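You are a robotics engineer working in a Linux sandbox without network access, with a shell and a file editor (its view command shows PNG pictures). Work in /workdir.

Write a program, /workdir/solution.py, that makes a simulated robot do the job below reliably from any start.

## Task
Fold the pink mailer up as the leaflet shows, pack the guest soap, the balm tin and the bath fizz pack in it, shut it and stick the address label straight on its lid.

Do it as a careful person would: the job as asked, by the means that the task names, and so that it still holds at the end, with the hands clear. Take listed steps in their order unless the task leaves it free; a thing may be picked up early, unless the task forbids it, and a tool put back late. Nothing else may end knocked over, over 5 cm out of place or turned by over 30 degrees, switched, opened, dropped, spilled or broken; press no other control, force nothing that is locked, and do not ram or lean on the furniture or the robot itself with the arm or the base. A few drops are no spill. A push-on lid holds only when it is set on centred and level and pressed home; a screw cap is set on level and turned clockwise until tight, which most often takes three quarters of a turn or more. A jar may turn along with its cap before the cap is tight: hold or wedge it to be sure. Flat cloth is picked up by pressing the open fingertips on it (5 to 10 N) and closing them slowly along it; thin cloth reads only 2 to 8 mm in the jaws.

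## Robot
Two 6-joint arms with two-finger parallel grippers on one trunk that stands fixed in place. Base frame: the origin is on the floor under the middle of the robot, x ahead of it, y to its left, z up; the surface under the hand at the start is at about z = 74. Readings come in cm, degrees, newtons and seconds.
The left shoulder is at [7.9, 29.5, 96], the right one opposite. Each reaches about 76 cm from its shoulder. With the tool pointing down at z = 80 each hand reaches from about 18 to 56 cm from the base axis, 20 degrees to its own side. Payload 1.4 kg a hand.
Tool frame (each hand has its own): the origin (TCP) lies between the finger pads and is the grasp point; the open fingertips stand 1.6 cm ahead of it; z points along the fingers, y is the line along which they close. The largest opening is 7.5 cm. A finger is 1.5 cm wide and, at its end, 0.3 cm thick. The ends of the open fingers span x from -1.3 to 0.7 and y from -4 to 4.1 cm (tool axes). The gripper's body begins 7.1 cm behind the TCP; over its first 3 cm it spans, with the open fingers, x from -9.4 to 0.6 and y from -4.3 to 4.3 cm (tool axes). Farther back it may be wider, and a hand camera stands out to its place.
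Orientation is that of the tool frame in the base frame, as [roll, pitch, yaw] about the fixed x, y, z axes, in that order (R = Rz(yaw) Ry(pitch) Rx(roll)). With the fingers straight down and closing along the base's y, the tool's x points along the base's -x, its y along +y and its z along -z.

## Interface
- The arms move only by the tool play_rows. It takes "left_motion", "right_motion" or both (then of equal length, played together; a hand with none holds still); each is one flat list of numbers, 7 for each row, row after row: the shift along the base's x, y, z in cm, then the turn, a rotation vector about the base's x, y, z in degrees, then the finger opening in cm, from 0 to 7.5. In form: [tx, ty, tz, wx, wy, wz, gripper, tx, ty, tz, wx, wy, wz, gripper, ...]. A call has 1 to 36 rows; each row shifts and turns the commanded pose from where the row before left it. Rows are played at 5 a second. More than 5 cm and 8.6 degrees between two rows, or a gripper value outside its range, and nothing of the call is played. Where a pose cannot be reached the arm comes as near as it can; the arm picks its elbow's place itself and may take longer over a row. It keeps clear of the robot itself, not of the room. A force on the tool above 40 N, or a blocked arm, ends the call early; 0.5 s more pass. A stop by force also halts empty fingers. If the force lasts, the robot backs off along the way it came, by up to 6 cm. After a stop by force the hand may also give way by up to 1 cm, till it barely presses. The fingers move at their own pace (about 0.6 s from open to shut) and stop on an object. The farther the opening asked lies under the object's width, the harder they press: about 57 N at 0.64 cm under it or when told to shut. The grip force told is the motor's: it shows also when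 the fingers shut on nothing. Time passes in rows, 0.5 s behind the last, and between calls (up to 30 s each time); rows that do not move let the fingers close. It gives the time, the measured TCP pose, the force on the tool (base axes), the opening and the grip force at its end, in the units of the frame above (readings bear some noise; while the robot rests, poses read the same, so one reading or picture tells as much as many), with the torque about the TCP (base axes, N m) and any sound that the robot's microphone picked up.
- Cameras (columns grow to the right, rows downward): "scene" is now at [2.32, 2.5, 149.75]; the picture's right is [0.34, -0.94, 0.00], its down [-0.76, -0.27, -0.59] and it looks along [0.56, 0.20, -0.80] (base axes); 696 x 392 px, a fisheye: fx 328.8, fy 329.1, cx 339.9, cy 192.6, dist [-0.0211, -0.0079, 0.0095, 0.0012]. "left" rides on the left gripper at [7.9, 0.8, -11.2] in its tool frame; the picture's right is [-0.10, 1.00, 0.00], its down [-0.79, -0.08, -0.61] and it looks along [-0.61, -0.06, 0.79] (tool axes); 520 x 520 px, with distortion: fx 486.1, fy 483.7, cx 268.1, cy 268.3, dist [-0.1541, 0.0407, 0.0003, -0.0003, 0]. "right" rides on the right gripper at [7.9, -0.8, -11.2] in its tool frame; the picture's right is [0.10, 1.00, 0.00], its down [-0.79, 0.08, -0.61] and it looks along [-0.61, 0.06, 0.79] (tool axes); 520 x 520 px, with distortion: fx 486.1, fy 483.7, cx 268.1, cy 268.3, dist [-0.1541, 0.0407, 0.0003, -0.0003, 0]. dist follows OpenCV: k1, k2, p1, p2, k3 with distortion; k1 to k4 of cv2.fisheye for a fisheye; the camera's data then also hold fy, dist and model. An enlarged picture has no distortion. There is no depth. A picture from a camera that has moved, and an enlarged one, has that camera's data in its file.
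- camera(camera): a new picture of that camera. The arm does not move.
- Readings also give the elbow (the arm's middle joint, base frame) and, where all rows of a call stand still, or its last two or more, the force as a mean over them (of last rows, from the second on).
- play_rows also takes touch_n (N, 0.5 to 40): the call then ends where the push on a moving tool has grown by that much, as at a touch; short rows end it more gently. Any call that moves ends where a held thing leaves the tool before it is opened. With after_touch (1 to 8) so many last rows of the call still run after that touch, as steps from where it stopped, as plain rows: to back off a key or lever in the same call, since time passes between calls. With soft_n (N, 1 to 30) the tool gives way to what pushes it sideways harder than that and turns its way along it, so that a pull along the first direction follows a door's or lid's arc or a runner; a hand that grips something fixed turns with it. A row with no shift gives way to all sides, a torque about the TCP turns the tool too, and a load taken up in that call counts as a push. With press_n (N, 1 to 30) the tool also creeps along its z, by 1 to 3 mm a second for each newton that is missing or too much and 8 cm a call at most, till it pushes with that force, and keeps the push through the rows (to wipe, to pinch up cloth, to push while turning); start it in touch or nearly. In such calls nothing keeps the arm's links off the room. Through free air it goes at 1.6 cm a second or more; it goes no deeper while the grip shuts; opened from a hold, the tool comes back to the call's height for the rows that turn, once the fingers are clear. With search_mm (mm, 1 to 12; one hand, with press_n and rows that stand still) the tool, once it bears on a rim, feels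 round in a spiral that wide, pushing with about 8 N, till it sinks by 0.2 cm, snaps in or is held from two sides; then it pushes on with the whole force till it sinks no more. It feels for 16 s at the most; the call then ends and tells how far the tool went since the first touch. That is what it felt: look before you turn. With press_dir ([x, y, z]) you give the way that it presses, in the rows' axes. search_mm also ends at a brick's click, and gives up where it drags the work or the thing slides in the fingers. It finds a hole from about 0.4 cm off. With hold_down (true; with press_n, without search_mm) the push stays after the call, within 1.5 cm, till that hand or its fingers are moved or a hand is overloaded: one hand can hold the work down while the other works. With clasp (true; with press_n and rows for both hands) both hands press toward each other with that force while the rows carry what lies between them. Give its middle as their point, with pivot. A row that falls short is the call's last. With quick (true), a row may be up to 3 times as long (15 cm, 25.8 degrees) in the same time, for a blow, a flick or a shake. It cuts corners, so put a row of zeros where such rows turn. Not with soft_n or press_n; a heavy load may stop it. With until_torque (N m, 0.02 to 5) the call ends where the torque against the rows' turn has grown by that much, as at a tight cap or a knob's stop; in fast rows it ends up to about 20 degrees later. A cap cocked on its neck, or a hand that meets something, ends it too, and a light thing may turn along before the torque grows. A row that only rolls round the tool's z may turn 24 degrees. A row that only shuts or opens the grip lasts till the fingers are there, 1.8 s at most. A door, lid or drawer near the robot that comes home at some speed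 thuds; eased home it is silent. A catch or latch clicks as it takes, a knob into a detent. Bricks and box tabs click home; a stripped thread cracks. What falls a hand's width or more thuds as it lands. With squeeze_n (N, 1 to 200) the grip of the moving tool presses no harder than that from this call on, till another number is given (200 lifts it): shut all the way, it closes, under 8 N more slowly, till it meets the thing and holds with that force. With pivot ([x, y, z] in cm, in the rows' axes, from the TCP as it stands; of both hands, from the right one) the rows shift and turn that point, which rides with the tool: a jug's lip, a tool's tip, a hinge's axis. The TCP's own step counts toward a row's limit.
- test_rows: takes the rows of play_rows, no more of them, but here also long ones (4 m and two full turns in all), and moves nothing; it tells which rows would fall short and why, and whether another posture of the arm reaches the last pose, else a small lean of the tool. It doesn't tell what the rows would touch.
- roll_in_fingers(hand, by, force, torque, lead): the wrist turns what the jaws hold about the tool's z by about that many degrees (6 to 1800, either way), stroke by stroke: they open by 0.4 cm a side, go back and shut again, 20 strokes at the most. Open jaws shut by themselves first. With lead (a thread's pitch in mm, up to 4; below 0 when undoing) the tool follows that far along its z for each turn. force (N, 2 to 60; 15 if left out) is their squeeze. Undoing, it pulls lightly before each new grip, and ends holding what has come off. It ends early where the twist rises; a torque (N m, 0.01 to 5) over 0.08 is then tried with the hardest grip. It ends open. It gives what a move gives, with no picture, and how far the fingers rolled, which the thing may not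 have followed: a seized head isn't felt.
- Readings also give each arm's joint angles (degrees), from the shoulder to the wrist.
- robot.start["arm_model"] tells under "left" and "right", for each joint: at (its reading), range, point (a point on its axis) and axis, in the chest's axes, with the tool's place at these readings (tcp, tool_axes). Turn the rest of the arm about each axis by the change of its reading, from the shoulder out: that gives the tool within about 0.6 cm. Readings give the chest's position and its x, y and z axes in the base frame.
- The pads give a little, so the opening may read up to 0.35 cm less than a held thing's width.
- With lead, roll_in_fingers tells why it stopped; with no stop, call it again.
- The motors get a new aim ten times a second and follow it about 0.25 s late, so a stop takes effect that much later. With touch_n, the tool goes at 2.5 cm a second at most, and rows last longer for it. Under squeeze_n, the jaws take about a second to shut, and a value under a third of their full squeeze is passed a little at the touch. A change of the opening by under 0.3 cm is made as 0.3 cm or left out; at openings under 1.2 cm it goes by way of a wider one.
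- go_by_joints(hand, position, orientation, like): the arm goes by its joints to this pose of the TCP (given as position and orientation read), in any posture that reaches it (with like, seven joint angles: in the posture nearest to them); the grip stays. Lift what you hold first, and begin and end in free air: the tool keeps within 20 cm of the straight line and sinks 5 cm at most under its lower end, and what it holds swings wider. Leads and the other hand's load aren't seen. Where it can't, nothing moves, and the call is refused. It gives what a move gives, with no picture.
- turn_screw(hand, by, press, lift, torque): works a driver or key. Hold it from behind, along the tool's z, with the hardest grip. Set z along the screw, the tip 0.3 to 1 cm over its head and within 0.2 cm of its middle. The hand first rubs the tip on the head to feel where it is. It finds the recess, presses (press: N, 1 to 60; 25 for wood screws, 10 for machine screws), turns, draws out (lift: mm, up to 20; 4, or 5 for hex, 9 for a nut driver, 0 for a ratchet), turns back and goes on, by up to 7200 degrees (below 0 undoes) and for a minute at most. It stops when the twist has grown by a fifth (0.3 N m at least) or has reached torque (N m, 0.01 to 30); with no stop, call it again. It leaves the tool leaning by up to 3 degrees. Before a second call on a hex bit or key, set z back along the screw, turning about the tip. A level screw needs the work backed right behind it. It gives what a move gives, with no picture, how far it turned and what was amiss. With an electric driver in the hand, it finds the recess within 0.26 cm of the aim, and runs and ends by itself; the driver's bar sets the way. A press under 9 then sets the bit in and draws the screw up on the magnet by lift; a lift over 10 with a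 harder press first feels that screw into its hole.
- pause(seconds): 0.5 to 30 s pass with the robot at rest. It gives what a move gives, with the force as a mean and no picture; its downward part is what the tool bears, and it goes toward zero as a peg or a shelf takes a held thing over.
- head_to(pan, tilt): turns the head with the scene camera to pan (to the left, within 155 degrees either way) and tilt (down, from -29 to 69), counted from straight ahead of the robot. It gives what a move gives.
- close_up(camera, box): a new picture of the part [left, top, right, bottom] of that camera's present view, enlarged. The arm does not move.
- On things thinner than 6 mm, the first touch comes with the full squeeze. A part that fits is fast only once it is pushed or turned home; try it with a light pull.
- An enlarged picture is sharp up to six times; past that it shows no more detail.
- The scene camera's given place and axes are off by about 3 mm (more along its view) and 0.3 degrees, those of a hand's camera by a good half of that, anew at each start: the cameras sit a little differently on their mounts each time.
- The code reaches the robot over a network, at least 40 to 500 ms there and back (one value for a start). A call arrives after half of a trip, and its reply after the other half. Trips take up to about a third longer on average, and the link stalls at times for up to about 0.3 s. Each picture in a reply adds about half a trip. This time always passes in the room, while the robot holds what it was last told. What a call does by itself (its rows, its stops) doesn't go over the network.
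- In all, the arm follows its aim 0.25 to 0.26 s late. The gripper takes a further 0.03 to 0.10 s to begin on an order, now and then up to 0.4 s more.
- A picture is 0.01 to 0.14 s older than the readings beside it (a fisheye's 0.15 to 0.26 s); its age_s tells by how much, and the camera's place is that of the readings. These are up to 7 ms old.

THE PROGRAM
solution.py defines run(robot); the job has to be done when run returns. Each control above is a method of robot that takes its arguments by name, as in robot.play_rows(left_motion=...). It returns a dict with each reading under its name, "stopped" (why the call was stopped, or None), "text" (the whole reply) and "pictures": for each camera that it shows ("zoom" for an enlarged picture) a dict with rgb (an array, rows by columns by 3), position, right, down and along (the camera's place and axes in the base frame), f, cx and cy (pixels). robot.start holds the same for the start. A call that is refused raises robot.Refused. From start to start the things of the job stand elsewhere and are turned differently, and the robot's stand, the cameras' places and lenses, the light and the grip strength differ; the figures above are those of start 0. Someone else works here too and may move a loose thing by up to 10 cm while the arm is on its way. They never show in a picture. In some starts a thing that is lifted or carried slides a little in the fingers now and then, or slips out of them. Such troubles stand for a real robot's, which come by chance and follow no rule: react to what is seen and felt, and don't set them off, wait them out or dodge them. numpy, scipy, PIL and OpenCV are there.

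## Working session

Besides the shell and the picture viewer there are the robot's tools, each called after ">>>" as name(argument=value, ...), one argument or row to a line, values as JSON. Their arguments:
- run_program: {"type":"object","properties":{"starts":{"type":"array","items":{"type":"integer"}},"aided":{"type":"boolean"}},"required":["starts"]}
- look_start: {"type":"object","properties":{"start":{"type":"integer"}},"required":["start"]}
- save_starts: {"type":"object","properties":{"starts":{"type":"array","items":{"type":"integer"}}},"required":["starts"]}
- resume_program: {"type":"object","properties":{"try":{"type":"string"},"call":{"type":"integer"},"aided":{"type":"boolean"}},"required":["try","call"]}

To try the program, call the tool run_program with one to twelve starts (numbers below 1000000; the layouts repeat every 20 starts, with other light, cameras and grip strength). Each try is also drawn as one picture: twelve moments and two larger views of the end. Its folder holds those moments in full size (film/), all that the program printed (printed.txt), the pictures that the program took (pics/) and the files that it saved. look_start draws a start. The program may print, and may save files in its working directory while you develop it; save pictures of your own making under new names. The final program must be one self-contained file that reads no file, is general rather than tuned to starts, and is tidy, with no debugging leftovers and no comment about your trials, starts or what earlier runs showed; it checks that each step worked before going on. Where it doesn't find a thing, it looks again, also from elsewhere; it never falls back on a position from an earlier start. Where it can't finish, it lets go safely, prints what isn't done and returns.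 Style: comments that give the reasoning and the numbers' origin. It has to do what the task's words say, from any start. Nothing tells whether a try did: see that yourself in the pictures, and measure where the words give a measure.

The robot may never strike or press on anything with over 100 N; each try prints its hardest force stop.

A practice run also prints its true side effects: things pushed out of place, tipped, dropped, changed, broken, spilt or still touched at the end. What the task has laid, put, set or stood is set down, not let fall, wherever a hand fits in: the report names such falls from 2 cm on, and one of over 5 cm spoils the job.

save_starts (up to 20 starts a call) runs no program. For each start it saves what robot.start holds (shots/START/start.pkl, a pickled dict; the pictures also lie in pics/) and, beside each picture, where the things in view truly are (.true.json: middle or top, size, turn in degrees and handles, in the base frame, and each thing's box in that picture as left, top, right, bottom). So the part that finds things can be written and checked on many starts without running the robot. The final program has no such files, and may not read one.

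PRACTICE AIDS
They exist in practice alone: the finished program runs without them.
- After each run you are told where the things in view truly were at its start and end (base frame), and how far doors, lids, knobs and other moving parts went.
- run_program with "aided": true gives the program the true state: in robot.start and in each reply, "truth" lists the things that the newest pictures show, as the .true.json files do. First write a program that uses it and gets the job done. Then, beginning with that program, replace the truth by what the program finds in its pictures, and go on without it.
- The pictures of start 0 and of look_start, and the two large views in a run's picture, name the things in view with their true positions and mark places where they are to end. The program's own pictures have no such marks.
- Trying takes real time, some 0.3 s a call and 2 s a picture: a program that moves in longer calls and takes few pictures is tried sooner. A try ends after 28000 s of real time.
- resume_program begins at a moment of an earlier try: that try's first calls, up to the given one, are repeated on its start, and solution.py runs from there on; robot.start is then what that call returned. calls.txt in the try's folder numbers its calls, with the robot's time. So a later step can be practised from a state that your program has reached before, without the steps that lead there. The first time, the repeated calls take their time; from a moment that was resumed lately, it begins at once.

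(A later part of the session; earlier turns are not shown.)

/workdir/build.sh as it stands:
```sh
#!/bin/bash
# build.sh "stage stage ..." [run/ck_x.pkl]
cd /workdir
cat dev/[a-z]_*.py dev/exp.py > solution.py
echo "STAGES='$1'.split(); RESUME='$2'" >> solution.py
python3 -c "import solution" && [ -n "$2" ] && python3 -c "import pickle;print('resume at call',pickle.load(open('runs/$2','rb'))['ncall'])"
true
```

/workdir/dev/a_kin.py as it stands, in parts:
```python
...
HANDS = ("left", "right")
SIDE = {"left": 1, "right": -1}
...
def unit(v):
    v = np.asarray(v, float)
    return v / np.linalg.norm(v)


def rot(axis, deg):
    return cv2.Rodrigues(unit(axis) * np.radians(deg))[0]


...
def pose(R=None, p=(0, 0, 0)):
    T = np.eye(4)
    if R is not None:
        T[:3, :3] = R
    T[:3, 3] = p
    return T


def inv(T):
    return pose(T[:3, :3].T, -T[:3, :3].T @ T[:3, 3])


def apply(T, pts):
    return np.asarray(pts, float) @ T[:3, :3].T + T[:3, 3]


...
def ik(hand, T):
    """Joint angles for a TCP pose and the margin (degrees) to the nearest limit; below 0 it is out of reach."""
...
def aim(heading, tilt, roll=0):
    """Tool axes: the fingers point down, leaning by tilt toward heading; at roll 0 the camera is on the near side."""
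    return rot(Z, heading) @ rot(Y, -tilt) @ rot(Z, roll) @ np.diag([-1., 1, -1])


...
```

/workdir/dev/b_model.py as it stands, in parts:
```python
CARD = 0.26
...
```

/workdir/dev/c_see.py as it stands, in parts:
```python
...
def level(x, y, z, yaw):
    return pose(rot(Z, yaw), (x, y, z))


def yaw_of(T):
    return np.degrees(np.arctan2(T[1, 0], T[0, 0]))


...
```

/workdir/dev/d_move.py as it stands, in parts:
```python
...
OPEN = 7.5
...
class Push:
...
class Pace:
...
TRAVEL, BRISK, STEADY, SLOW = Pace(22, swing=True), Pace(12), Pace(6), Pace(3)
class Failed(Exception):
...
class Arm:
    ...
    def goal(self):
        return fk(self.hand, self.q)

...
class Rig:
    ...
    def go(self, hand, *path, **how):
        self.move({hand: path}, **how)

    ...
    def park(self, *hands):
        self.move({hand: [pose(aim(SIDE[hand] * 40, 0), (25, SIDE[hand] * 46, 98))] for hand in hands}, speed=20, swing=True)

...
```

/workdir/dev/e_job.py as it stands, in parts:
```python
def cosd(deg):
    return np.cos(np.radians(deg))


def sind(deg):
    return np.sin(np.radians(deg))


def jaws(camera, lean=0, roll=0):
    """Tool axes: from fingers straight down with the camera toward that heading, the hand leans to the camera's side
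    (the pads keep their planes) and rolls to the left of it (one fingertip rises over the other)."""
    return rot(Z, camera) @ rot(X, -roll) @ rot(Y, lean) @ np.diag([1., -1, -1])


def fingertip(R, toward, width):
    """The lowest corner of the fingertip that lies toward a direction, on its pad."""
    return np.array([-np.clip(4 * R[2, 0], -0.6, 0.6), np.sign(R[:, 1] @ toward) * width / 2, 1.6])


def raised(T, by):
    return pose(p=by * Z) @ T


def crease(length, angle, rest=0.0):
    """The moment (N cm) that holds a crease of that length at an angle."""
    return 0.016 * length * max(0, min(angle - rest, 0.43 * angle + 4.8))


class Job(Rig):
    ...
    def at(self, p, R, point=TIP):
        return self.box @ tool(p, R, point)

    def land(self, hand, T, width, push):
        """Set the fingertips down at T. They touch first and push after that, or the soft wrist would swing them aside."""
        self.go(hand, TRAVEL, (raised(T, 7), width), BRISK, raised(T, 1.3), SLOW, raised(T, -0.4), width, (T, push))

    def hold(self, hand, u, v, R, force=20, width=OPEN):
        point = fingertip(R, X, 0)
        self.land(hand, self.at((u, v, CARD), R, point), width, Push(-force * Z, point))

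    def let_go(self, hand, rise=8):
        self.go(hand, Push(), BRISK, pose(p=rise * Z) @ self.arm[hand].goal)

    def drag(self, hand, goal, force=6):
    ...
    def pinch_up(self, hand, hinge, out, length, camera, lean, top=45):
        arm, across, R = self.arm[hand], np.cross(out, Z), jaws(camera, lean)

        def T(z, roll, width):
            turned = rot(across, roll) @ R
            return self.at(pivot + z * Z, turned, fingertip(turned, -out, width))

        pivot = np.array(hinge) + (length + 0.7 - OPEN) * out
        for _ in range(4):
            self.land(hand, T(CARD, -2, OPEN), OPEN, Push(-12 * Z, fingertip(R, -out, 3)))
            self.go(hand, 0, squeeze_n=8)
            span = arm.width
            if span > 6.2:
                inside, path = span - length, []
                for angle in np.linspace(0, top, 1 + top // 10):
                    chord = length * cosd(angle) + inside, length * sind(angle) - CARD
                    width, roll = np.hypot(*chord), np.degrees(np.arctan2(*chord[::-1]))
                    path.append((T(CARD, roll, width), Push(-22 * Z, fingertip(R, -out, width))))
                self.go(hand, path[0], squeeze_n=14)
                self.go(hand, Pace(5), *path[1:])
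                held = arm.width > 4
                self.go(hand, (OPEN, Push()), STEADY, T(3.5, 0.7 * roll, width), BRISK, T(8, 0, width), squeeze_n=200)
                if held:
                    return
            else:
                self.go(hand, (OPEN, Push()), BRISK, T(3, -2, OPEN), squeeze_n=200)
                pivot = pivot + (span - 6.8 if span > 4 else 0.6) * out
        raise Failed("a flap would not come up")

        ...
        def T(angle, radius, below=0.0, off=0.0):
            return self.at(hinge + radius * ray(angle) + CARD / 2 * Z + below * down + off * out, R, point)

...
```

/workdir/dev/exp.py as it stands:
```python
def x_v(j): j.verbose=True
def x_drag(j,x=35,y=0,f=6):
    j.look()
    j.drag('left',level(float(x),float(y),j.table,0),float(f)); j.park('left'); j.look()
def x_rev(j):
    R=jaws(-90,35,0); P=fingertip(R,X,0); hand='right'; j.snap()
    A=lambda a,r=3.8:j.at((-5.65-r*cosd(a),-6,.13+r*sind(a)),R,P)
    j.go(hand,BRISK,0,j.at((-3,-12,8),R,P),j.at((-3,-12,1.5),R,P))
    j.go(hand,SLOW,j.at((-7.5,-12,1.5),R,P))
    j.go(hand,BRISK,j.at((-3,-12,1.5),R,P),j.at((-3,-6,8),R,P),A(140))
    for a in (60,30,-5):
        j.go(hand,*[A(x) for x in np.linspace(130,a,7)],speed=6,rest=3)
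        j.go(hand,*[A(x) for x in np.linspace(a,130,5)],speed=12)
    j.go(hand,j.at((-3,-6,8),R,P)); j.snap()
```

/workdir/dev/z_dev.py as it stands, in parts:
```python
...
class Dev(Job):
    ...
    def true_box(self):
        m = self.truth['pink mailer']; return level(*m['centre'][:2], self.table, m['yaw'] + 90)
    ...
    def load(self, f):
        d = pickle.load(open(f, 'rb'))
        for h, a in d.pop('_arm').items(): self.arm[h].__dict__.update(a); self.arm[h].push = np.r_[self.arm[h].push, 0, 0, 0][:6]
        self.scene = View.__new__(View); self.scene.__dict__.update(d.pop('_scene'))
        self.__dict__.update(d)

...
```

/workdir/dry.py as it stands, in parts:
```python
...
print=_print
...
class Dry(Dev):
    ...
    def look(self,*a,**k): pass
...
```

```bash
cd /workdir && python3 - <<'EOF'
s=open('dev/e_job.py').read()
s=s.replace("(length + 0.7 - OPEN)","(length + 0.4 - OPEN)").replace("span > 6.2","span > 6.3")
s=s.replace('''                    path.append((T(CARD, roll, width), Push(-22 * Z, fingertip(R, -out, width))))
''','''                    if ik(hand, T(CARD, roll, width))[1] > 0:
                        path.append((T(CARD, roll, width), Push(-22 * Z, fingertip(R, -out, width))))
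''').replace('''                inside, path = span - length, []
''','''                inside, path = span - length, []
                pivot = pivot + (OPEN - span) / 2 * out
''')
open('dev/e_job.py','w').write(s)
EOF
python3 dry.py "lift_front raise_front x_rev" 39.5 -2.3 3; ./build.sh "lift_front raise_front x_rev" 029_start25/ck_x_drag_38.5_-3.pkl
```

```text
(39.5, -2.3, 3.0) lift_front t=26 joint=3.5[3]@6
   raise_front t=52 hands=1.9[5, 5]@18
   x_rev t=76 
resume at call 39
```

>>> resume_program(
  try="029_start25",
  call=39,
  aided=true,
)

```text
start 25: the program ran to its end; ended at 179 s after 36 calls; force stops 0; side effects: gift box is still touched; picture: runs/031_start25/film.png
truly, at the start (base frame, cm): pink mailer middle [40.2, -1.0, 74.1], turned -87.0 degrees; guest soap middle [48.1, 23.7, 75.9], turned -64.0 degrees; pink mailer inside top [40.6, -1.0, 74.3], turned -87.0 degrees; balm tin middle [55.1, 27.2, 75.8], turned -64.0 degrees; bath fizz pack middle [62.1, 30.6, 76.0], turned -64.0 degrees; address label middle [48.3, -43.4, 81.5], turned -80.0 degrees; pink mailer right front ear middle [32.6, -12.3, 74.1], turned to -0.0 degrees (shut 90.0, open 0.0); pink mailer right outer wall middle [40.7, -12.5, 74.1], turned to -0.0 degrees (shut 90.0, open 0.0); pink mailer right wall top middle [40.9, -15.5, 74.1], turned to 0.0 degrees (shut 90.0, open 0.0); pink mailer front wall middle [32.0, -1.4, 74.1], turned to 0.0 degrees (shut 90.0, open 0.0); pink mailer right inner wall middle [41.0, -18.4, 74.1], turned to 0.0 degrees (shut 90.0, open 0.0); pink mailer right back ear middle [48.9, -11.6, 74.1], turned to 0.0 degrees (shut 90.0, open 0.0); pink mailer back wall middle [48.5, -0.7, 74.1], turned to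 -0.0 degrees (shut 90.0, open 0.0); pink mailer left front ear middle [31.6, 9.6, 74.1], turned to -0.0 degrees (shut 90.0, open 0.0); pink mailer left outer wall middle [39.7, 10.5, 74.1], turned to -0.0 degrees (shut 90.0, open 0.0); pink mailer right lid wing middle [57.2, -9.9, 74.1], turned to 0.0 degrees (shut 90.0, open 0.0)
truly, at the end (base frame, cm): pink mailer middle [40.3, -2.3, 74.1], turned -81.0 degrees; guest soap middle [48.1, 23.7, 75.9], turned -64.0 degrees; pink mailer inside top [40.7, -2.3, 74.3], turned -81.0 degrees; balm tin middle [55.1, 27.2, 75.8], turned -64.0 degrees; address label middle [48.3, -43.4, 81.5], turned -80.0 degrees; pink mailer left outer wall middle [38.5, 9.0, 74.2], turned to 0.3 degrees (shut 90.0, open 0.0); pink mailer back wall middle [48.5, -1.0, 74.2], turned to 0.0 degrees (shut 90.0, open 0.0); pink mailer left back ear middle [46.7, 9.8, 74.2], turned to 0.3 degrees (shut 90.0, open 0.0); pink mailer left wall top middle [38.0, 12.0, 74.2], turned to -0.0 degrees (shut 90.0, open 0.0); pink mailer front wall middle [32.3, -3.6, 74.8], turned to 15.4 degrees (shut 90.0, open 0.0); pink mailer right front ear middle [34.1, -14.4, 74.8], turned to 0.0 degrees (shut 90.0, open 0.0); pink mailer left front ear middle [30.6, 7.2, 74.8], turned to 0.0 degrees (shut 90.0, open 0.0); pink mailer right outer wall middle [42.1, -13.7, 74.2], turned to 0.0 degrees (shut 90.0, open 0.0); pink mailer left inner wall middle [37.6, 14.9, 74.2], turned to -0.0 degrees (shut 90.0, open 0.0); pink mailer right wall top middle [42.6, -16.6, 74.2], turned to 0.0 degrees (shut 90.0, open 0.0); pink mailer lid middle [56.6, 0.3, 74.2], turned to -0.0 degrees (shut 90.0, open 0.0)
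truly, parts that move: pink mailer right front ear turns from 90 (shut) to 0 (open) degrees: -0 at the start, -2.6 to -0 on the way, 0 at the end; pink mailer right outer wall turns from 90 (shut) to 0 (open) degrees: -0 at the start, -0.1 to 0.1 on the way, 0 at the end; pink mailer right wall top turns from 90 (shut) to 0 (open) degrees: 0 at the start, 0 to 0 on the way, 0 at the end; pink mailer front wall turns from 90 (shut) to 0 (open) degrees: 0 at the start, 0 to 84.7 on the way, 15.4 at the end; pink mailer right inner wall turns from 90 (shut) to 0 (open) degrees: 0 at the start, 0 to 0 on the way, -0 at the end; pink mailer right back ear turns from 90 (shut) to 0 (open) degrees: 0 at the start, 0 to 0 on the way, 0 at the end; pink mailer back wall turns from 90 (shut) to 0 (open) degrees: -0 at the start, -0 to -0 on the way, 0 at the end; pink mailer left front ear turns from 90 (shut) to 0 (open) degrees: -0 at the start, -0 to -0 on the way, 0 at the end
```

```bash
cd /workdir && ./L 3 3 400
```

```text
runs/031_start25
40 r[-6.9 -5.4 0.2] e[-0.7 -0.4 0. ] f[ 0.5 0.3 -13. ] w7.5 box[-0.4 0.2 0.1] -0/0
41 r[-6.6 -5.4 0.2] e[-0.4 -0.4 -0. ] f[ 0. 0.3 -12.2] w6.5 box[-0.4 0.2 0.1] -0/0
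42 r[-5.5 -5.7 -0. ] e[-1. -0.7 -0.3] f[ -0.1 -0.1 -22.6] w6.3 box[-0.4 0.2 0.1] -0/0
43 r[-2.8 -5.3 -1.7] e[ 1.6 -0.3 -2. ] f[ -0.2 0.7 -17.4] w0.0 box[-0.5 0.2 0.1] -0/0 F=2
44 r[-7.5 -4.6 8.3] e[-0.1 -0.1 0.1] f[-0. 0.3 -1.3] w7.5 box[-0.2 0.2 0.1] -0/0 F=2
45 r[-7.2 -5.6 0.2] e[-0.5 -0.6 -0. ] f[ 0.5 0.9 -14.2] w7.5 box[-0.2 0.2 0.2] -0/0 F=2
46 r[-6.8 -5.6 0.2] e[-0.1 -0.6 -0. ] f[ -0.1 0.9 -13.1] w6.4 box[-0.3 0.2 0.2] -0/0 F=2
47 r[-5.7 -5.8 -0. ] e[-0.7 -0.8 -0.3] f[ -0.2 0.3 -22.6] w5.6 box[-0.3 0.2 0.2] -0/0 F=2
48 r[-5.5 -5.7 -0.1] e[-0.5 -0.7 -0.4] f[ 1.7 0.4 -18.8] w4.9 box[-0.3 0.2 0.1] -0/0 F=50
49 r[-8. -4.4 8.4] e[-0.1 0. 0.2] f[ 0.3 0.3 -1.2] w7.5 box[-0.2 0.2 0.2] -0/0 F=21
50 r[-16.6 -42.8 22.3] e[ 0.1 -0.1 -0.1] f[-0.1 -0.1 1.1] w7.5 box[-0.2 0.2 0.2] -0/0
51 snap look 072 box[-0.2 0.2 0.2] -0/0
== lift_front done: call 51 t 129.3
52 l[1.7 5.1 0.2] e[-0.3 -0.4 -0.1] f[ 0.1 0.6 -18.5] w7.5 box[-0.4 0.2 0.2] -0/0 F=21
53 r[-10.6 -6.5 0.3] e[-0.1 -0. -0.2] f[ 1.7 -0.3 0.7] w4.0 box[-0.3 0.2 0.1] -0/0 F=18
54 r[-9.6 -6.6 1.9] e[-0.1 -0.1 -0.2] f[ 1.8 -0.5 1.6] w4.0 box[-0.3 0.2 0.2] 1/0 F=38
55 r[-8.7 -6.8 2.9] e[-0.6 -0.3 -0.5] f[ 2.4 -0.4 1.4] w4.0 box[-0.2 0.2 0.2] 1/0 F=49
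56 r[-7.9 -7.3 3. ] e[-1.6 -0.8 -0.9] f[ 3.1 -0.2 2. ] w4.0 box[0.4 0.2 0.2] 4/0 F=48
57 r[-7.3 -7.3 3.2] e[-2.2 -0.8 -0.8] f[ 5.5 0.6 -0.1] w4.0 box[0.5 0.2 0.1] 5/0 F=54
58 r[-5.8 -7.1 2.9] e[-1.9 -0.6 -0.7] f[ 5.1 0.1 -0.4] w4.0 box[0.5 0.2 0.1] 5/0 F=71
59 r[-4.6 -7. 1.9] e[-1.7 -0.5 -1. ] f[ 4.2 -0.4 -0.8] w4.0 box[0.5 0.2 0.1] 5/0 F=85
60 r[-4.6 -7.1 0.7] e[-2.5 -0.6 -1.2] f[ 3.6 -0.9 -0.4] w4.0 box[0.5 0.2 0.1] 5/0 F=84
61 r[-4.6 -7.1 0. ] e[-2.8 -0.6 -0.6] f[ 2.9 -0.1 -4.3] w4.0 box[0.5 0.2 0.2] 5/0 F=84
62 r[-4.6 -7.2 -0. ] e[-2.8 -0.7 -0.7] f[ 1.7 -0.2 -8.3] w4.0 box[0.5 0.2 0.2] 5/0 F=83
63 r[-5.8 -5.6 9.3] e[0.8 0.4 0.7] f[ 0.6 1.1 -3.7] w4.0 box[0.8 0. 0.2] 6/0 F=46
== raise_front done: call 63 t 154.8
64 snap 087 box[0.8 0. 0.2] 6/0 F=46
65 r[ -3.4 -11.8 1.6] e[-0.4 -0.2 -0.3] f[ 0.2 0.8 -1.1] w0.0 box[0.8 0. 0.2] 6/0 F=46
66 r[ -6.7 -11.3 2.3] e[0.8 0.2 0.5] f[-0.7 0.8 -3. ] w0.0 box[0.7 0.1 0.1] 6/0 F=29 RFe=-3
67 r[-3.2 -5.4 2.7] e[-0.5 0.1 -0.2] f[ 0.3 -1.1 2.4] w0.0 box[0.7 0.1 0.1] 6/0 F=36 RFe=-1
68 r[-7.5 -5.7 3.7] e[ 0. -0.2 -0. ] f[-0. 1. -1.9] w0.0 box[0.7 0.1 0.1] 6/0 F=36 RFe=-1
69 r[-3. -5.4 3.4] e[0.2 0.1 0. ] f[-0. 0.2 -0.4] w0.0 box[0.7 0.1 0.1] 6/0 F=36 RFe=-1
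70 r[-8.8 -5.7 2.2] e[ 0.2 -0.2 -0.2] f[-0.3 1.4 -3.1] w0.0 box[0.7 0.1 0.1] 6/0 F=17 RFe=-1
71 r[-2.9 -5.5 3.4] e[ 0.3 0. -0. ] f[-0.2 0.3 -0.6] w0.0 box[0.7 0.1 0.1] 6/0 F=33 RFe=-1
72 r[-9. -5.6 0.8] e[ 0.4 -0.1 0.6] f[ 0.5 2.9 -6.3] w0.0 box[0.7 0.1 0.1] 6/0
73 r[-3.1 -5.6 3.2] e[ 0.1 -0. -0.1] f[-0.3 -0. 0.1] w0.0 box[0.7 0.1 0.1] 6/0 F=15
74 r[-2.7 -5.3 8.7] e[0.3 0.2 0.3] f[ 0.1 0.1 -1. ] w0.0 box[0.7 0.1 0.1] 6/0 F=15
75 snap 101 box[0.7 0.1 0.1] 6/0 F=15
== x_rev done: call 75 t 178.4
```

```bash
cd /workdir
cat >> dev/exp.py <<'EOF'
def x_pt(j):
    j.verbose=False
    for lean,S,N in ((5,6,22),(5,9,22),(5,12,22),(25,6,22),(25,9,22),(25,12,22),(25,9,15),(25,16,22)):
        hand='right'; out=-X; length=5.4; arm=j.arm[hand]; across=np.cross(out,Z); R=jaws(-90,lean)
        def T(z,roll,width):
            t=rot(across,roll)@R; return j.at(pivot+z*Z,t,fingertip(t,-out,width))
        pivot=np.array((-5.65,-6,0))+(length+.4-OPEN)*out
        j.land(hand,T(CARD,-2,OPEN),OPEN,Push(-12*Z,fingertip(R,-out,3)))
        j.go(hand,0,squeeze_n=8); span=arm.width; pivot=pivot+(OPEN-span)/2*out
        log=[span]
        st=lambda:log.append((arm.width,round(j.truth.get('pink mailer front wall',{}).get('now',-9)),int(arm.load()[2])))
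        P=Push(-N*Z,fingertip(R,-out,span))
        j.go(hand,Pace(5),Push(-N*Z,fingertip(R,-out,4)),(T(CARD,7,span),P),squeeze_n=S,rest=0); st()
        j.go(hand,(T(CARD,11,span),P),rest=0); st()
        j.go(hand,(T(CARD,11,span),P),rest=4); st()
        j.go(hand,(T(CARD,-2,span),Push(-10*Z)),OPEN,Push(),T(2,0,span),squeeze_n=200); st()
        print(lean,S,N,log)
        if j.truth: j.box=pose(p=j.fix)@j.true_box()
def x_mu(j):
    j.hold('left',2,4.5,jaws(180,0),25); j.verbose=True
    for R,w in ((jaws(180,0),7.5),(jaws(180,25),0),(jaws(180,0,35),0)):
        j.hold('right',2,-13,R,10,w)
        j.go('right',SLOW,pose(p=-5*Y)@j.arm['right'].goal); j.let_go('right',3)
EOF
python3 dry.py "x_pt x_mu" 39.5 -2.3 3; ./build.sh "x_pt x_mu" 029_start25/ck_x_drag_38.5_-3.pkl
```

```text
5 6 22 [6.7, (6.7, -9, -22), (6.7, -9, -22), (6.7, -9, -22), (np.float64(7.5), -9, 0)]
5 9 22 [6.7, (6.7, -9, -22), (6.7, -9, -22), (6.7, -9, -22), (np.float64(7.5), -9, 0)]
5 12 22 [6.7, (6.7, -9, -22), (6.7, -9, -22), (6.7, -9, -22), (np.float64(7.5), -9, 0)]
25 6 22 [6.7, (6.7, -9, -21), (6.7, -9, -21), (6.7, -9, -21), (np.float64(7.5), -9, 1)]
25 9 22 [6.7, (6.7, -9, -21), (6.7, -9, -21), (6.7, -9, -21), (np.float64(7.5), -9, 1)]
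25 12 22 [6.7, (6.7, -9, -21), (6.7, -9, -21), (6.7, -9, -21), (np.float64(7.5), -9, 1)]
25 9 15 [6.7, (6.7, -9, -14), (6.7, -9, -14), (6.7, -9, -14), (np.float64(7.5), -9, 1)]
25 16 22 [6.7, (6.7, -9, -21), (6.7, -9, -21), (6.7, -9, -21), (np.float64(7.5), -9, 1)]
(39.5, -2.3, 3.0) x_pt t=96 
   x_mu t=128 hands=0.9[9, 4]@51 cmd hands=1.5[5, 5]@50
resume at call 39
```

```bash
cd /workdir && sed -i 's/jaws(180,0,35),0)):/jaws(180,0,35),0))[:2]:/; s/j.hold(.right.,2,-13,R,10,w)/j.hold("right",2,-10,R,10,w)/; s/j.hold(.left.,2,4.5,jaws(180,0),25); j.verbose/j.hold("left",2,8,jaws(180,0),25); j.verbose/' dev/exp.py && python3 dry.py "x_pt x_mu" 39.5 -2.3 3 | tail -1; ./build.sh "x_pt x_mu" 029_start25/ck_x_drag_38.5_-3.pkl
```

```text
   x_mu t=120 
resume at call 39
```

>>> resume_program(
  try="029_start25",
  call=39,
  aided=true,
)

```text
start 25: the program ran to its end; ended at 135 s after 20 calls; force stops 0; side effects: none; picture: runs/032_start25/film.png
truly, at the start (base frame, cm): pink mailer middle [40.2, -1.0, 74.1], turned -87.0 degrees; guest soap middle [48.1, 23.7, 75.9], turned -64.0 degrees; pink mailer inside top [40.6, -1.0, 74.3], turned -87.0 degrees; balm tin middle [55.1, 27.2, 75.8], turned -64.0 degrees; bath fizz pack middle [62.1, 30.6, 76.0], turned -64.0 degrees; address label middle [48.3, -43.4, 81.5], turned -80.0 degrees; pink mailer right front ear middle [32.6, -12.3, 74.1], turned to -0.0 degrees (shut 90.0, open 0.0); pink mailer right outer wall middle [40.7, -12.5, 74.1], turned to -0.0 degrees (shut 90.0, open 0.0); pink mailer right wall top middle [40.9, -15.5, 74.1], turned to 0.0 degrees (shut 90.0, open 0.0); pink mailer front wall middle [32.0, -1.4, 74.1], turned to 0.0 degrees (shut 90.0, open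 0.0); pink mailer right inner wall middle [41.0, -18.4, 74.1], turned to 0.0 degrees (shut 90.0, open 0.0); pink mailer right back ear middle [48.9, -11.6, 74.1], turned to 0.0 degrees (shut 90.0, open 0.0); pink mailer back wall middle [48.5, -0.7, 74.1], turned to -0.0 degrees (shut 90.0, open 0.0); pink mailer left front ear middle [31.6, 9.6, 74.1], turned to -0.0 degrees (shut 90.0, open 0.0); pink mailer left outer wall middle [39.7, 10.5, 74.1], turned to -0.0 degrees (shut 90.0, open 0.0); pink mailer right lid wing middle [57.2, -9.9, 74.1], turned to 0.0 degrees (shut 90.0, open 0.0)
truly, at the end (base frame, cm): pink mailer middle [31.9, -2.0, 74.2], turned -100.0 degrees; guest soap middle [48.1, 23.7, 75.9], turned -64.0 degrees; pink mailer inside top [32.2, -2.1, 74.3], turned -100.0 degrees; balm tin middle [55.1, 27.2, 75.8], turned -64.0 degrees; bath fizz pack middle [62.1, 30.6, 76.0], turned -64.0 degrees; address label middle [48.3, -43.4, 81.5], turned -80.0 degrees; pink mailer right front ear middle [22.0, -11.5, 74.2], turned to 0.0 degrees (shut 90.0, open 0.0); pink mailer front wall middle [23.7, -0.7, 74.2], turned to 2.2 degrees (shut 90.0, open 0.0); pink mailer right outer wall middle [29.9, -13.4, 74.2], turned to 0.1 degrees (shut 90.0, open 0.0); pink mailer right wall top middle [29.4, -16.3, 74.2], turned to -0.0 degrees (shut 90.0, open 0.0); pink mailer right inner wall middle [28.9, -19.2, 74.2], turned to -0.0 degrees (shut 90.0, open 0.0); pink mailer back wall middle [40.1, -3.4, 74.2], turned to -0.5 degrees (shut 90.0, open 0.0); pink mailer left front ear middle [25.6, 10.1, 74.2], turned to 0.0 degrees (shut 90.0, open 0.0); pink mailer left outer wall middle [33.8, 9.3, 74.2], turned to 0.1 degrees (shut 90.0, open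 0.0); pink mailer left wall top middle [34.3, 12.2, 74.2], turned to 0.0 degrees (shut 90.0, open 0.0); pink mailer left back ear middle [41.7, 7.4, 74.2], turned to 0.0 degrees (shut 90.0, open 0.0)
truly, parts that move: pink mailer right front ear turns from 90 (shut) to 0 (open) degrees: -0 at the start, -0 to -0 on the way, 0 at the end; pink mailer right outer wall turns from 90 (shut) to 0 (open) degrees: -0 at the start, -0 to 0.1 on the way, 0.1 at the end; pink mailer right wall top turns from 90 (shut) to 0 (open) degrees: 0 at the start, 0 to 0 on the way, -0 at the end; pink mailer front wall turns from 90 (shut) to 0 (open) degrees: 0 at the start, 0 to 17.2 on the way, 2.2 at the end; pink mailer right inner wall turns from 90 (shut) to 0 (open) degrees: 0 at the start, 0 to 0 on the way, -0 at the end; pink mailer right back ear turns from 90 (shut) to 0 (open) degrees: 0 at the start, 0 to 0 on the way, 0 at the end; pink mailer back wall turns from 90 (shut) to 0 (open) degrees: -0 at the start, -0.5 to -0 on the way, -0.5 at the end; pink mailer left front ear turns from 90 (shut) to 0 (open) degrees: -0 at the start, -0 to -0 on the way, 0 at the end
```

```bash
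cd /workdir && ./L 1 3 400
```

```text
runs/032_start25
5 6 22 [6.53, (2.79, 0, -20), (1.6, 0, -20), (0.0, 0, -16), (7.45, 0, -1)]
5 9 22 [6.53, (6.46, 12, -26), (5.24, 0, -22), (1.84, 0, -19), (7.48, 0, 0)]
5 12 22 [6.8, (6.73, 12, -26), (6.7, 17, -25), (6.7, 17, -24), (7.51, 2, -2)]
   !! 58 ["right hand out of reach, approached as far as the arm can: row 5 (row 5: the arm would meet the robot's body; short by 1.6 cm and 2.0 degrees)"]
"solution.py", line 479, in go
    self.move({hand: path}, **how)
    ~~~~~~~~~^^^^^^^^^^^^^^^^^^^^^
  File "solution.py", line 476, in move
    raise Failed("a move was stopped: " + str(reply["stopped"]))
<run_path>.Failed: a move was stopped: None

59 snap fail 081 box[-0.5 0.1 0.2] 0/0 F=2
```

```bash
cd /workdir && python3 - <<'EOF'
s=open('dev/exp.py').read()
s=s.replace("((5,6,22),(5,9,22),(5,12,22),(25,6,22),(25,9,22),(25,12,22),(25,9,15),(25,16,22))","((5,18,22),(5,30,22),(25,12,22),(25,18,22),(25,25,22),(25,18,14),(15,18,22))")
s=s.replace("j.go(hand,(T(CARD,-2,span),Push(-10*Z)),OPEN,Push(),T(2,0,span),squeeze_n=200); st()","j.go(hand,(T(CARD,0,span),Push(),OPEN),T(2,0,span),T(2,0,12),T(-.3,-5,12),T(2,0,12),squeeze_n=200); st()")
s=s.replace("        if j.truth: j.box=pose(p=j.fix)@j.true_box()\n","""        if j.truth: j.box=pose(p=j.fix)@j.true_box()
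        if j.box[0,3]<37.5: j.drag('right',level(39.5,-2,j.table,0)); j.look()
""").replace("T(2,0,12),T(-.3,-5,12),T(2,0,12)","T(2,0,2),T(-.3,-5,2),T(2,0,2)")
open('dev/exp.py','w').write(s)
EOF
python3 dry.py "x_pt x_mu" 39.5 -2.3 3 | tail -2; ./build.sh "x_pt x_mu" 029_start25/ck_x_drag_38.5_-3.pkl
```

```text
(39.5, -2.3, 3.0) x_pt t=90 
   x_mu t=113 hands=0.5[5, 5]@44 cmd hands=-0.6[5, 5]@44
resume at call 39
```

>>> resume_program(
  try="029_start25",
  call=39,
  aided=true,
)

```text
start 25: the program ran to its end; ended at 121 s after 13 calls; force stops 1, the hardest at 40 N; side effects: none; picture: runs/033_start25/film.png
truly, at the start (base frame, cm): pink mailer middle [40.2, -1.0, 74.1], turned -87.0 degrees; guest soap middle [48.1, 23.7, 75.9], turned -64.0 degrees; pink mailer inside top [40.6, -1.0, 74.3], turned -87.0 degrees; balm tin middle [55.1, 27.2, 75.8], turned -64.0 degrees; bath fizz pack middle [62.1, 30.6, 76.0], turned -64.0 degrees; address label middle [48.3, -43.4, 81.5], turned -80.0 degrees; pink mailer right front ear middle [32.6, -12.3, 74.1], turned to -0.0 degrees (shut 90.0, open 0.0); pink mailer right outer wall middle [40.7, -12.5, 74.1], turned to -0.0 degrees (shut 90.0, open 0.0); pink mailer right wall top middle [40.9, -15.5, 74.1], turned to 0.0 degrees (shut 90.0, open 0.0); pink mailer front wall middle [32.0, -1.4, 74.1], turned to 0.0 degrees (shut 90.0, open 0.0); pink mailer right inner wall middle [41.0, -18.4, 74.1], turned to 0.0 degrees (shut 90.0, open 0.0); pink mailer right back ear middle [48.9, -11.6, 74.1], turned to 0.0 degrees (shut 90.0, open 0.0); pink mailer back wall middle [48.5, -0.7, 74.1], turned to -0.0 degrees (shut 90.0, open 0.0); pink mailer left front ear middle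 [31.6, 9.6, 74.1], turned to -0.0 degrees (shut 90.0, open 0.0); pink mailer left outer wall middle [39.7, 10.5, 74.1], turned to -0.0 degrees (shut 90.0, open 0.0); pink mailer right lid wing middle [57.2, -9.9, 74.1], turned to 0.0 degrees (shut 90.0, open 0.0)
truly, at the end (base frame, cm): pink mailer middle [40.7, -2.1, 74.2], turned -85.0 degrees; guest soap middle [48.1, 23.7, 75.9], turned -64.0 degrees; balm tin middle [55.1, 27.2, 75.8], turned -64.0 degrees; bath fizz pack middle [62.1, 30.6, 76.0], turned -64.0 degrees; pink mailer right front ear middle [33.6, -13.8, 74.3], turned to 1.1 degrees (shut 90.0, open 0.0); pink mailer front wall middle [32.5, -2.9, 74.3], turned to 2.9 degrees (shut 90.0, open 0.0); pink mailer right outer wall middle [41.8, -13.6, 74.2], turned to 0.3 degrees (shut 90.0, open 0.0); pink mailer right wall top middle [42.0, -16.6, 74.2], turned to -0.0 degrees (shut 90.0, open 0.0); pink mailer right inner wall middle [42.3, -19.5, 74.2], turned to -0.0 degrees (shut 90.0, open 0.0); pink mailer left front ear middle [31.6, 8.0, 74.3], turned to 0.0 degrees (shut 90.0, open 0.0); pink mailer back wall middle [49.0, -1.4, 74.2], turned to 0.1 degrees (shut 90.0, open 0.0); pink mailer left outer wall middle [39.7, 9.3, 74.2], turned to 0.1 degrees (shut 90.0, open 0.0); pink mailer left wall top middle [39.4, 12.3, 74.2], turned to -0.0 degrees (shut 90.0, open 0.0); pink mailer left back ear middle [47.9, 9.5, 74.2], turned to 0.0 degrees (shut 90.0, open 0.0); pink mailer right lid wing middle [58.1, -10.2, 74.2], turned to 0.0 degrees (shut 90.0, open 0.0); pink mailer left inner wall middle [39.1, 15.2, 74.2], turned to -0.0 degrees (shut 90.0, open 0.0)
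truly, parts that move: pink mailer right front ear turns from 90 (shut) to 0 (open) degrees: -0 at the start, -0 to 1.1 on the way, 1.1 at the end; pink mailer right outer wall turns from 90 (shut) to 0 (open) degrees: -0 at the start, -0 to 0.3 on the way, 0.3 at the end; pink mailer right wall top turns from 90 (shut) to 0 (open) degrees: 0 at the start, 0 to 0 on the way, -0 at the end; pink mailer front wall turns from 90 (shut) to 0 (open) degrees: 0 at the start, 0 to 17.2 on the way, 2.9 at the end; pink mailer right inner wall turns from 90 (shut) to 0 (open) degrees: 0 at the start, 0 to 0 on the way, -0 at the end; pink mailer right back ear turns from 90 (shut) to 0 (open) degrees: 0 at the start, 0 to 0 on the way, 0 at the end; pink mailer back wall turns from 90 (shut) to 0 (open) degrees: -0 at the start, -0.2 to 0.1 on the way, 0.1 at the end; pink mailer left front ear turns from 90 (shut) to 0 (open) degrees: -0 at the start, -0 to -0 on the way, 0 at the end
```

```bash
cd /workdir && ./L 1 3 400
```

```text
runs/033_start25
5 18 22 [6.53, (6.19, 12, -26), (6.15, 17, -24), (6.15, 17, -24), (7.48, 2, 0)]
   !! 51 ['stops so far: 1, the hardest at 40 N', 'stopped in row 12 (right hand): the force on the tool passed its limit at 40 N (the readings are from after the stop); the commanded pose is now the measured one']
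("a move was stopped: " + str(reply["stopped"]))
<run_path>.Failed: a move was stopped: stopped in row 12 (right hand): the force on the tool passed its limit at 40 N (the readings are from after the stop); the commanded pose is now the measured one

52 snap fail 072 box[1.4 0.4 0.2] 2/0 F=3 RFe=1
```

```bash
cd /workdir && python3 - <<'EOF'
s=open('dev/e_job.py').read()
a=s.index('    def let_go(')
s=s[:a]+'''    def let_go(self, hand, *path):
        """Take the push off where the hand really is, so that it does not flick the card, and leave."""
        now = self.arm[hand].now
        self.go(hand, (raised(now, 0.3), Push()), BRISK, raised(now, 2), *path)

    def follow(self, hand, path, point, stride=1.5, limit=5.0):
        """Push along a path of (pose, expected force). The wrist yields by about 1 cm for each newton, so the hand goes
        by strides from where it has really got to, and adds force while it lags. Gives the index that it has reached."""
        arm = self.arm[hand]
        spots = np.array([apply(T, point) for T, _ in path])
        run = np.r_[0, np.cumsum(np.linalg.norm(np.diff(spots, axis=0), axis=1))]
        reached, aimed, extra, last = 0, 0, 0.0, len(path) - 1
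        for _ in range(4 + int(1.6 * run[-1] / stride)):
            aimed = max(aimed, min(last, np.searchsorted(run, run[reached] + stride)))
            along = unit(spots[aimed] - spots[min(reached, aimed - 1)])
            T, force = path[aimed]
            self.go(hand, (T, Push(force + extra * along, point)), speed=8, rest=0)
            tip = apply(arm.now, point)
            reached = np.linalg.norm(spots - tip, axis=1).argmin()
            lag = (spots[aimed] - tip) @ along
            if aimed == last and lag < 0.4:
                return last
            extra = np.clip(extra + lag, -np.linalg.norm(force), limit)
        return reached

    def drag(self, goal):
        hand = "left" if self.box[1, 3] + goal[1, 3] > 0 else "right"
        arm = self.arm[hand]
        self.hold(hand, -1, 0, jaws(SIDE[hand] * 100, 15), 8, 6)
        grip = inv(arm.now) @ self.box
        for _ in range(3):
            box = arm.now @ grip
            self.go(hand, STEADY, goal @ inv(level(*box[:2, 3], self.table, yaw_of(box))) @ arm.goal)
        self.box = goal
        self.let_go(hand, raised(arm.now, 8))
        self.park(hand)
        self.look()

    def pinch_up(self, hand, hinge, out, length, camera, lean, top=45):
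        arm, across, R = self.arm[hand], np.cross(out, Z), jaws(camera, lean)

        def T(z, roll, width):
            turned = rot(across, roll) @ R
            return self.at(pivot + z * Z, turned, fingertip(turned, -out, width))

        pivot = np.array(hinge) + (length + 0.4 - OPEN) * out
        for _ in range(4):
            self.land(hand, T(CARD, -2, OPEN), OPEN, Push(-12 * Z, fingertip(R, -out, 3)))
            self.go(hand, 0, squeeze_n=8)
            span = arm.width
            if span > 6.2:
                pivot, path = pivot + (OPEN - span) / 2 * out, []
                for angle in np.linspace(0, top, 1 + top // 10)[1:]:
                    chord = length * cosd(angle) + span - length, length * sind(angle) - CARD
                    width, roll = np.hypot(*chord), np.degrees(np.arctan2(*chord[::-1]))
                    if ik(hand, T(CARD, roll, width))[1] > 0:
                        path.append((T(CARD, roll, width), Push(-22 * Z, fingertip(R, -out, width))))
                self.go(hand, Pace(5), Push(-22 * Z, fingertip(R, -out, 4)), *path, squeeze_n=17, rest=0)
                held = arm.width > 4
                self.go(hand, (OPEN, Push()), STEADY, T(3.5, 0.7 * roll, width), BRISK, T(8, 0, width), squeeze_n=200)
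                if held:
                    return
                self.look()
            else:
                self.go(hand, (OPEN, Push()), BRISK, T(3, -2, OPEN), squeeze_n=200)
                pivot = pivot + (span - 6.8 if span > 4 else 0.6) * out
        raise Failed("a flap would not come up")

    def lift_back(self):
        self.pinch_up("right", (5.65, -10.3, 0), X, 5.05, -90, 0, top=60)
        self.park("right")
        self.angles["back"] = 12
        self.look()

    def swing_back(self, end):
        end, start = float(end), self.angles["back"]
        point = np.array([0.6, 0, 1.6])

        def T(angle, radius, v=6.0, off=0.3):
            R = aim(np.interp(angle, (70, 150), (-108, -92)), np.interp(angle, (45, 130), (65, 45)), 90)
            u, z = 5.65 + radius * cosd(angle) + off * sind(angle), CARD / 2 + radius * sind(angle) - off * cosd(angle)
            return self.at((u, v, max(z, 0.7)), R, point)

        def stroke(first, last, radius):
            return [(T(a, radius), self.box[:3, :3] @ (-sind(a), 0, cosd(a)) * crease(17.2, a, start) / radius) for a in np.arange(first, last + 1, 3.0)]

        if start < 35:
            self.hold("right", -1, 3, jaws(-90, 40, -8), width=0)
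            self.go("left", TRAVEL, (raised(T(0, 10, 16), 7), 0), BRISK, raised(T(0, 10, 15), 1), STEADY, T(0, 10, 14), T(0, 10, 11), T(15, 8.5, 8), T(35, 6.3))
            self.follow("left", stroke(35, 100, 6.3), point, stride=2)
            self.go("left", BRISK, (T(75, 6.3), Push()), T(45, 6.3, 8), T(40, 6.3, 16), raised(T(40, 6.3, 17), 7))
            self.let_go("right", self.at((-1, -3, 9), jaws(-90, 20)))
            self.angles["back"] = 50
        else:
            self.hold("right", -6.3, 4, jaws(-90, 42, -22), width=0)
            self.go("left", TRAVEL, (raised(T(start, 4.3, 16.5, 2), 7), 0), BRISK, T(start, 4.3, 16, 2), STEADY, T(start, 4.3, 11, 2), T(start + 8, 4.3, 6, 0.8))
            self.follow("left", stroke(start + 8, 131, 4.3), point)
            self.let_go("right", self.at((-6.3, -10, 7), jaws(-90, 30, -15)), self.at((-6.3, -22, 12), jaws(-90, 20, -10)))
            self.follow("left", stroke(131, 173, 4.3), point)
            self.go("left", Push(-10 * Z, point))
            self.go("left", STEADY, (T(150, 4.3), Push()), T(125, 4.3), T(100, 4.3), T(80, 4.3, 7), BRISK, T(80, 4.3, 16), raised(T(80, 4.3, 17), 6))
            self.angles["back"] = 92
        self.park(*HANDS)
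        self.look()
'''
open('dev/e_job.py','w').write(s)
EOF
cat > dev/exp.py <<'EOF'
def x_v(j): j.verbose=True
def x_q(j): j.verbose=False
def x_drag(j,x=35,y=0):
    if not hasattr(j,'fix'): j.look()
    j.drag(level(float(x),float(y),j.table,0))
EOF
python3 dry.py "x_drag:30:0 lift_back swing_back:100 x_drag:37:0 swing_back:173" 34.4 -7.5 -2 45.2 -1.7 -45 23.5 8.1 33
```

```text
(34.4, -7.5, -2.0) x_drag:30:0 t=24 
   lift_back t=46 cmd trunk=1.7[8]@10
   swing_back:100 FAILED the left hand cannot reach [46.7 17.2 82.4] [  0.  90.  14. 110. -59.  38.]
(45.2, -1.7, -45.0) x_drag:30:0 t=23 
   lift_back t=45 cmd trunk=1.7[8]@10
   swing_back:100 FAILED the left hand cannot reach [46.7 17.2 82.4] [  0.  90.  14. 110. -59.  38.]
(23.5, 8.1, 33.0) x_drag:30:0 t=22 cmd trunk=-2.5[9]@2 trunk=-1.8[9]@2
   lift_back t=44 cmd trunk=1.7[8]@10
   swing_back:100 FAILED the left hand cannot reach [46.7 17.2 82.4] [  0.  90.  14. 110. -59.  38.]
```

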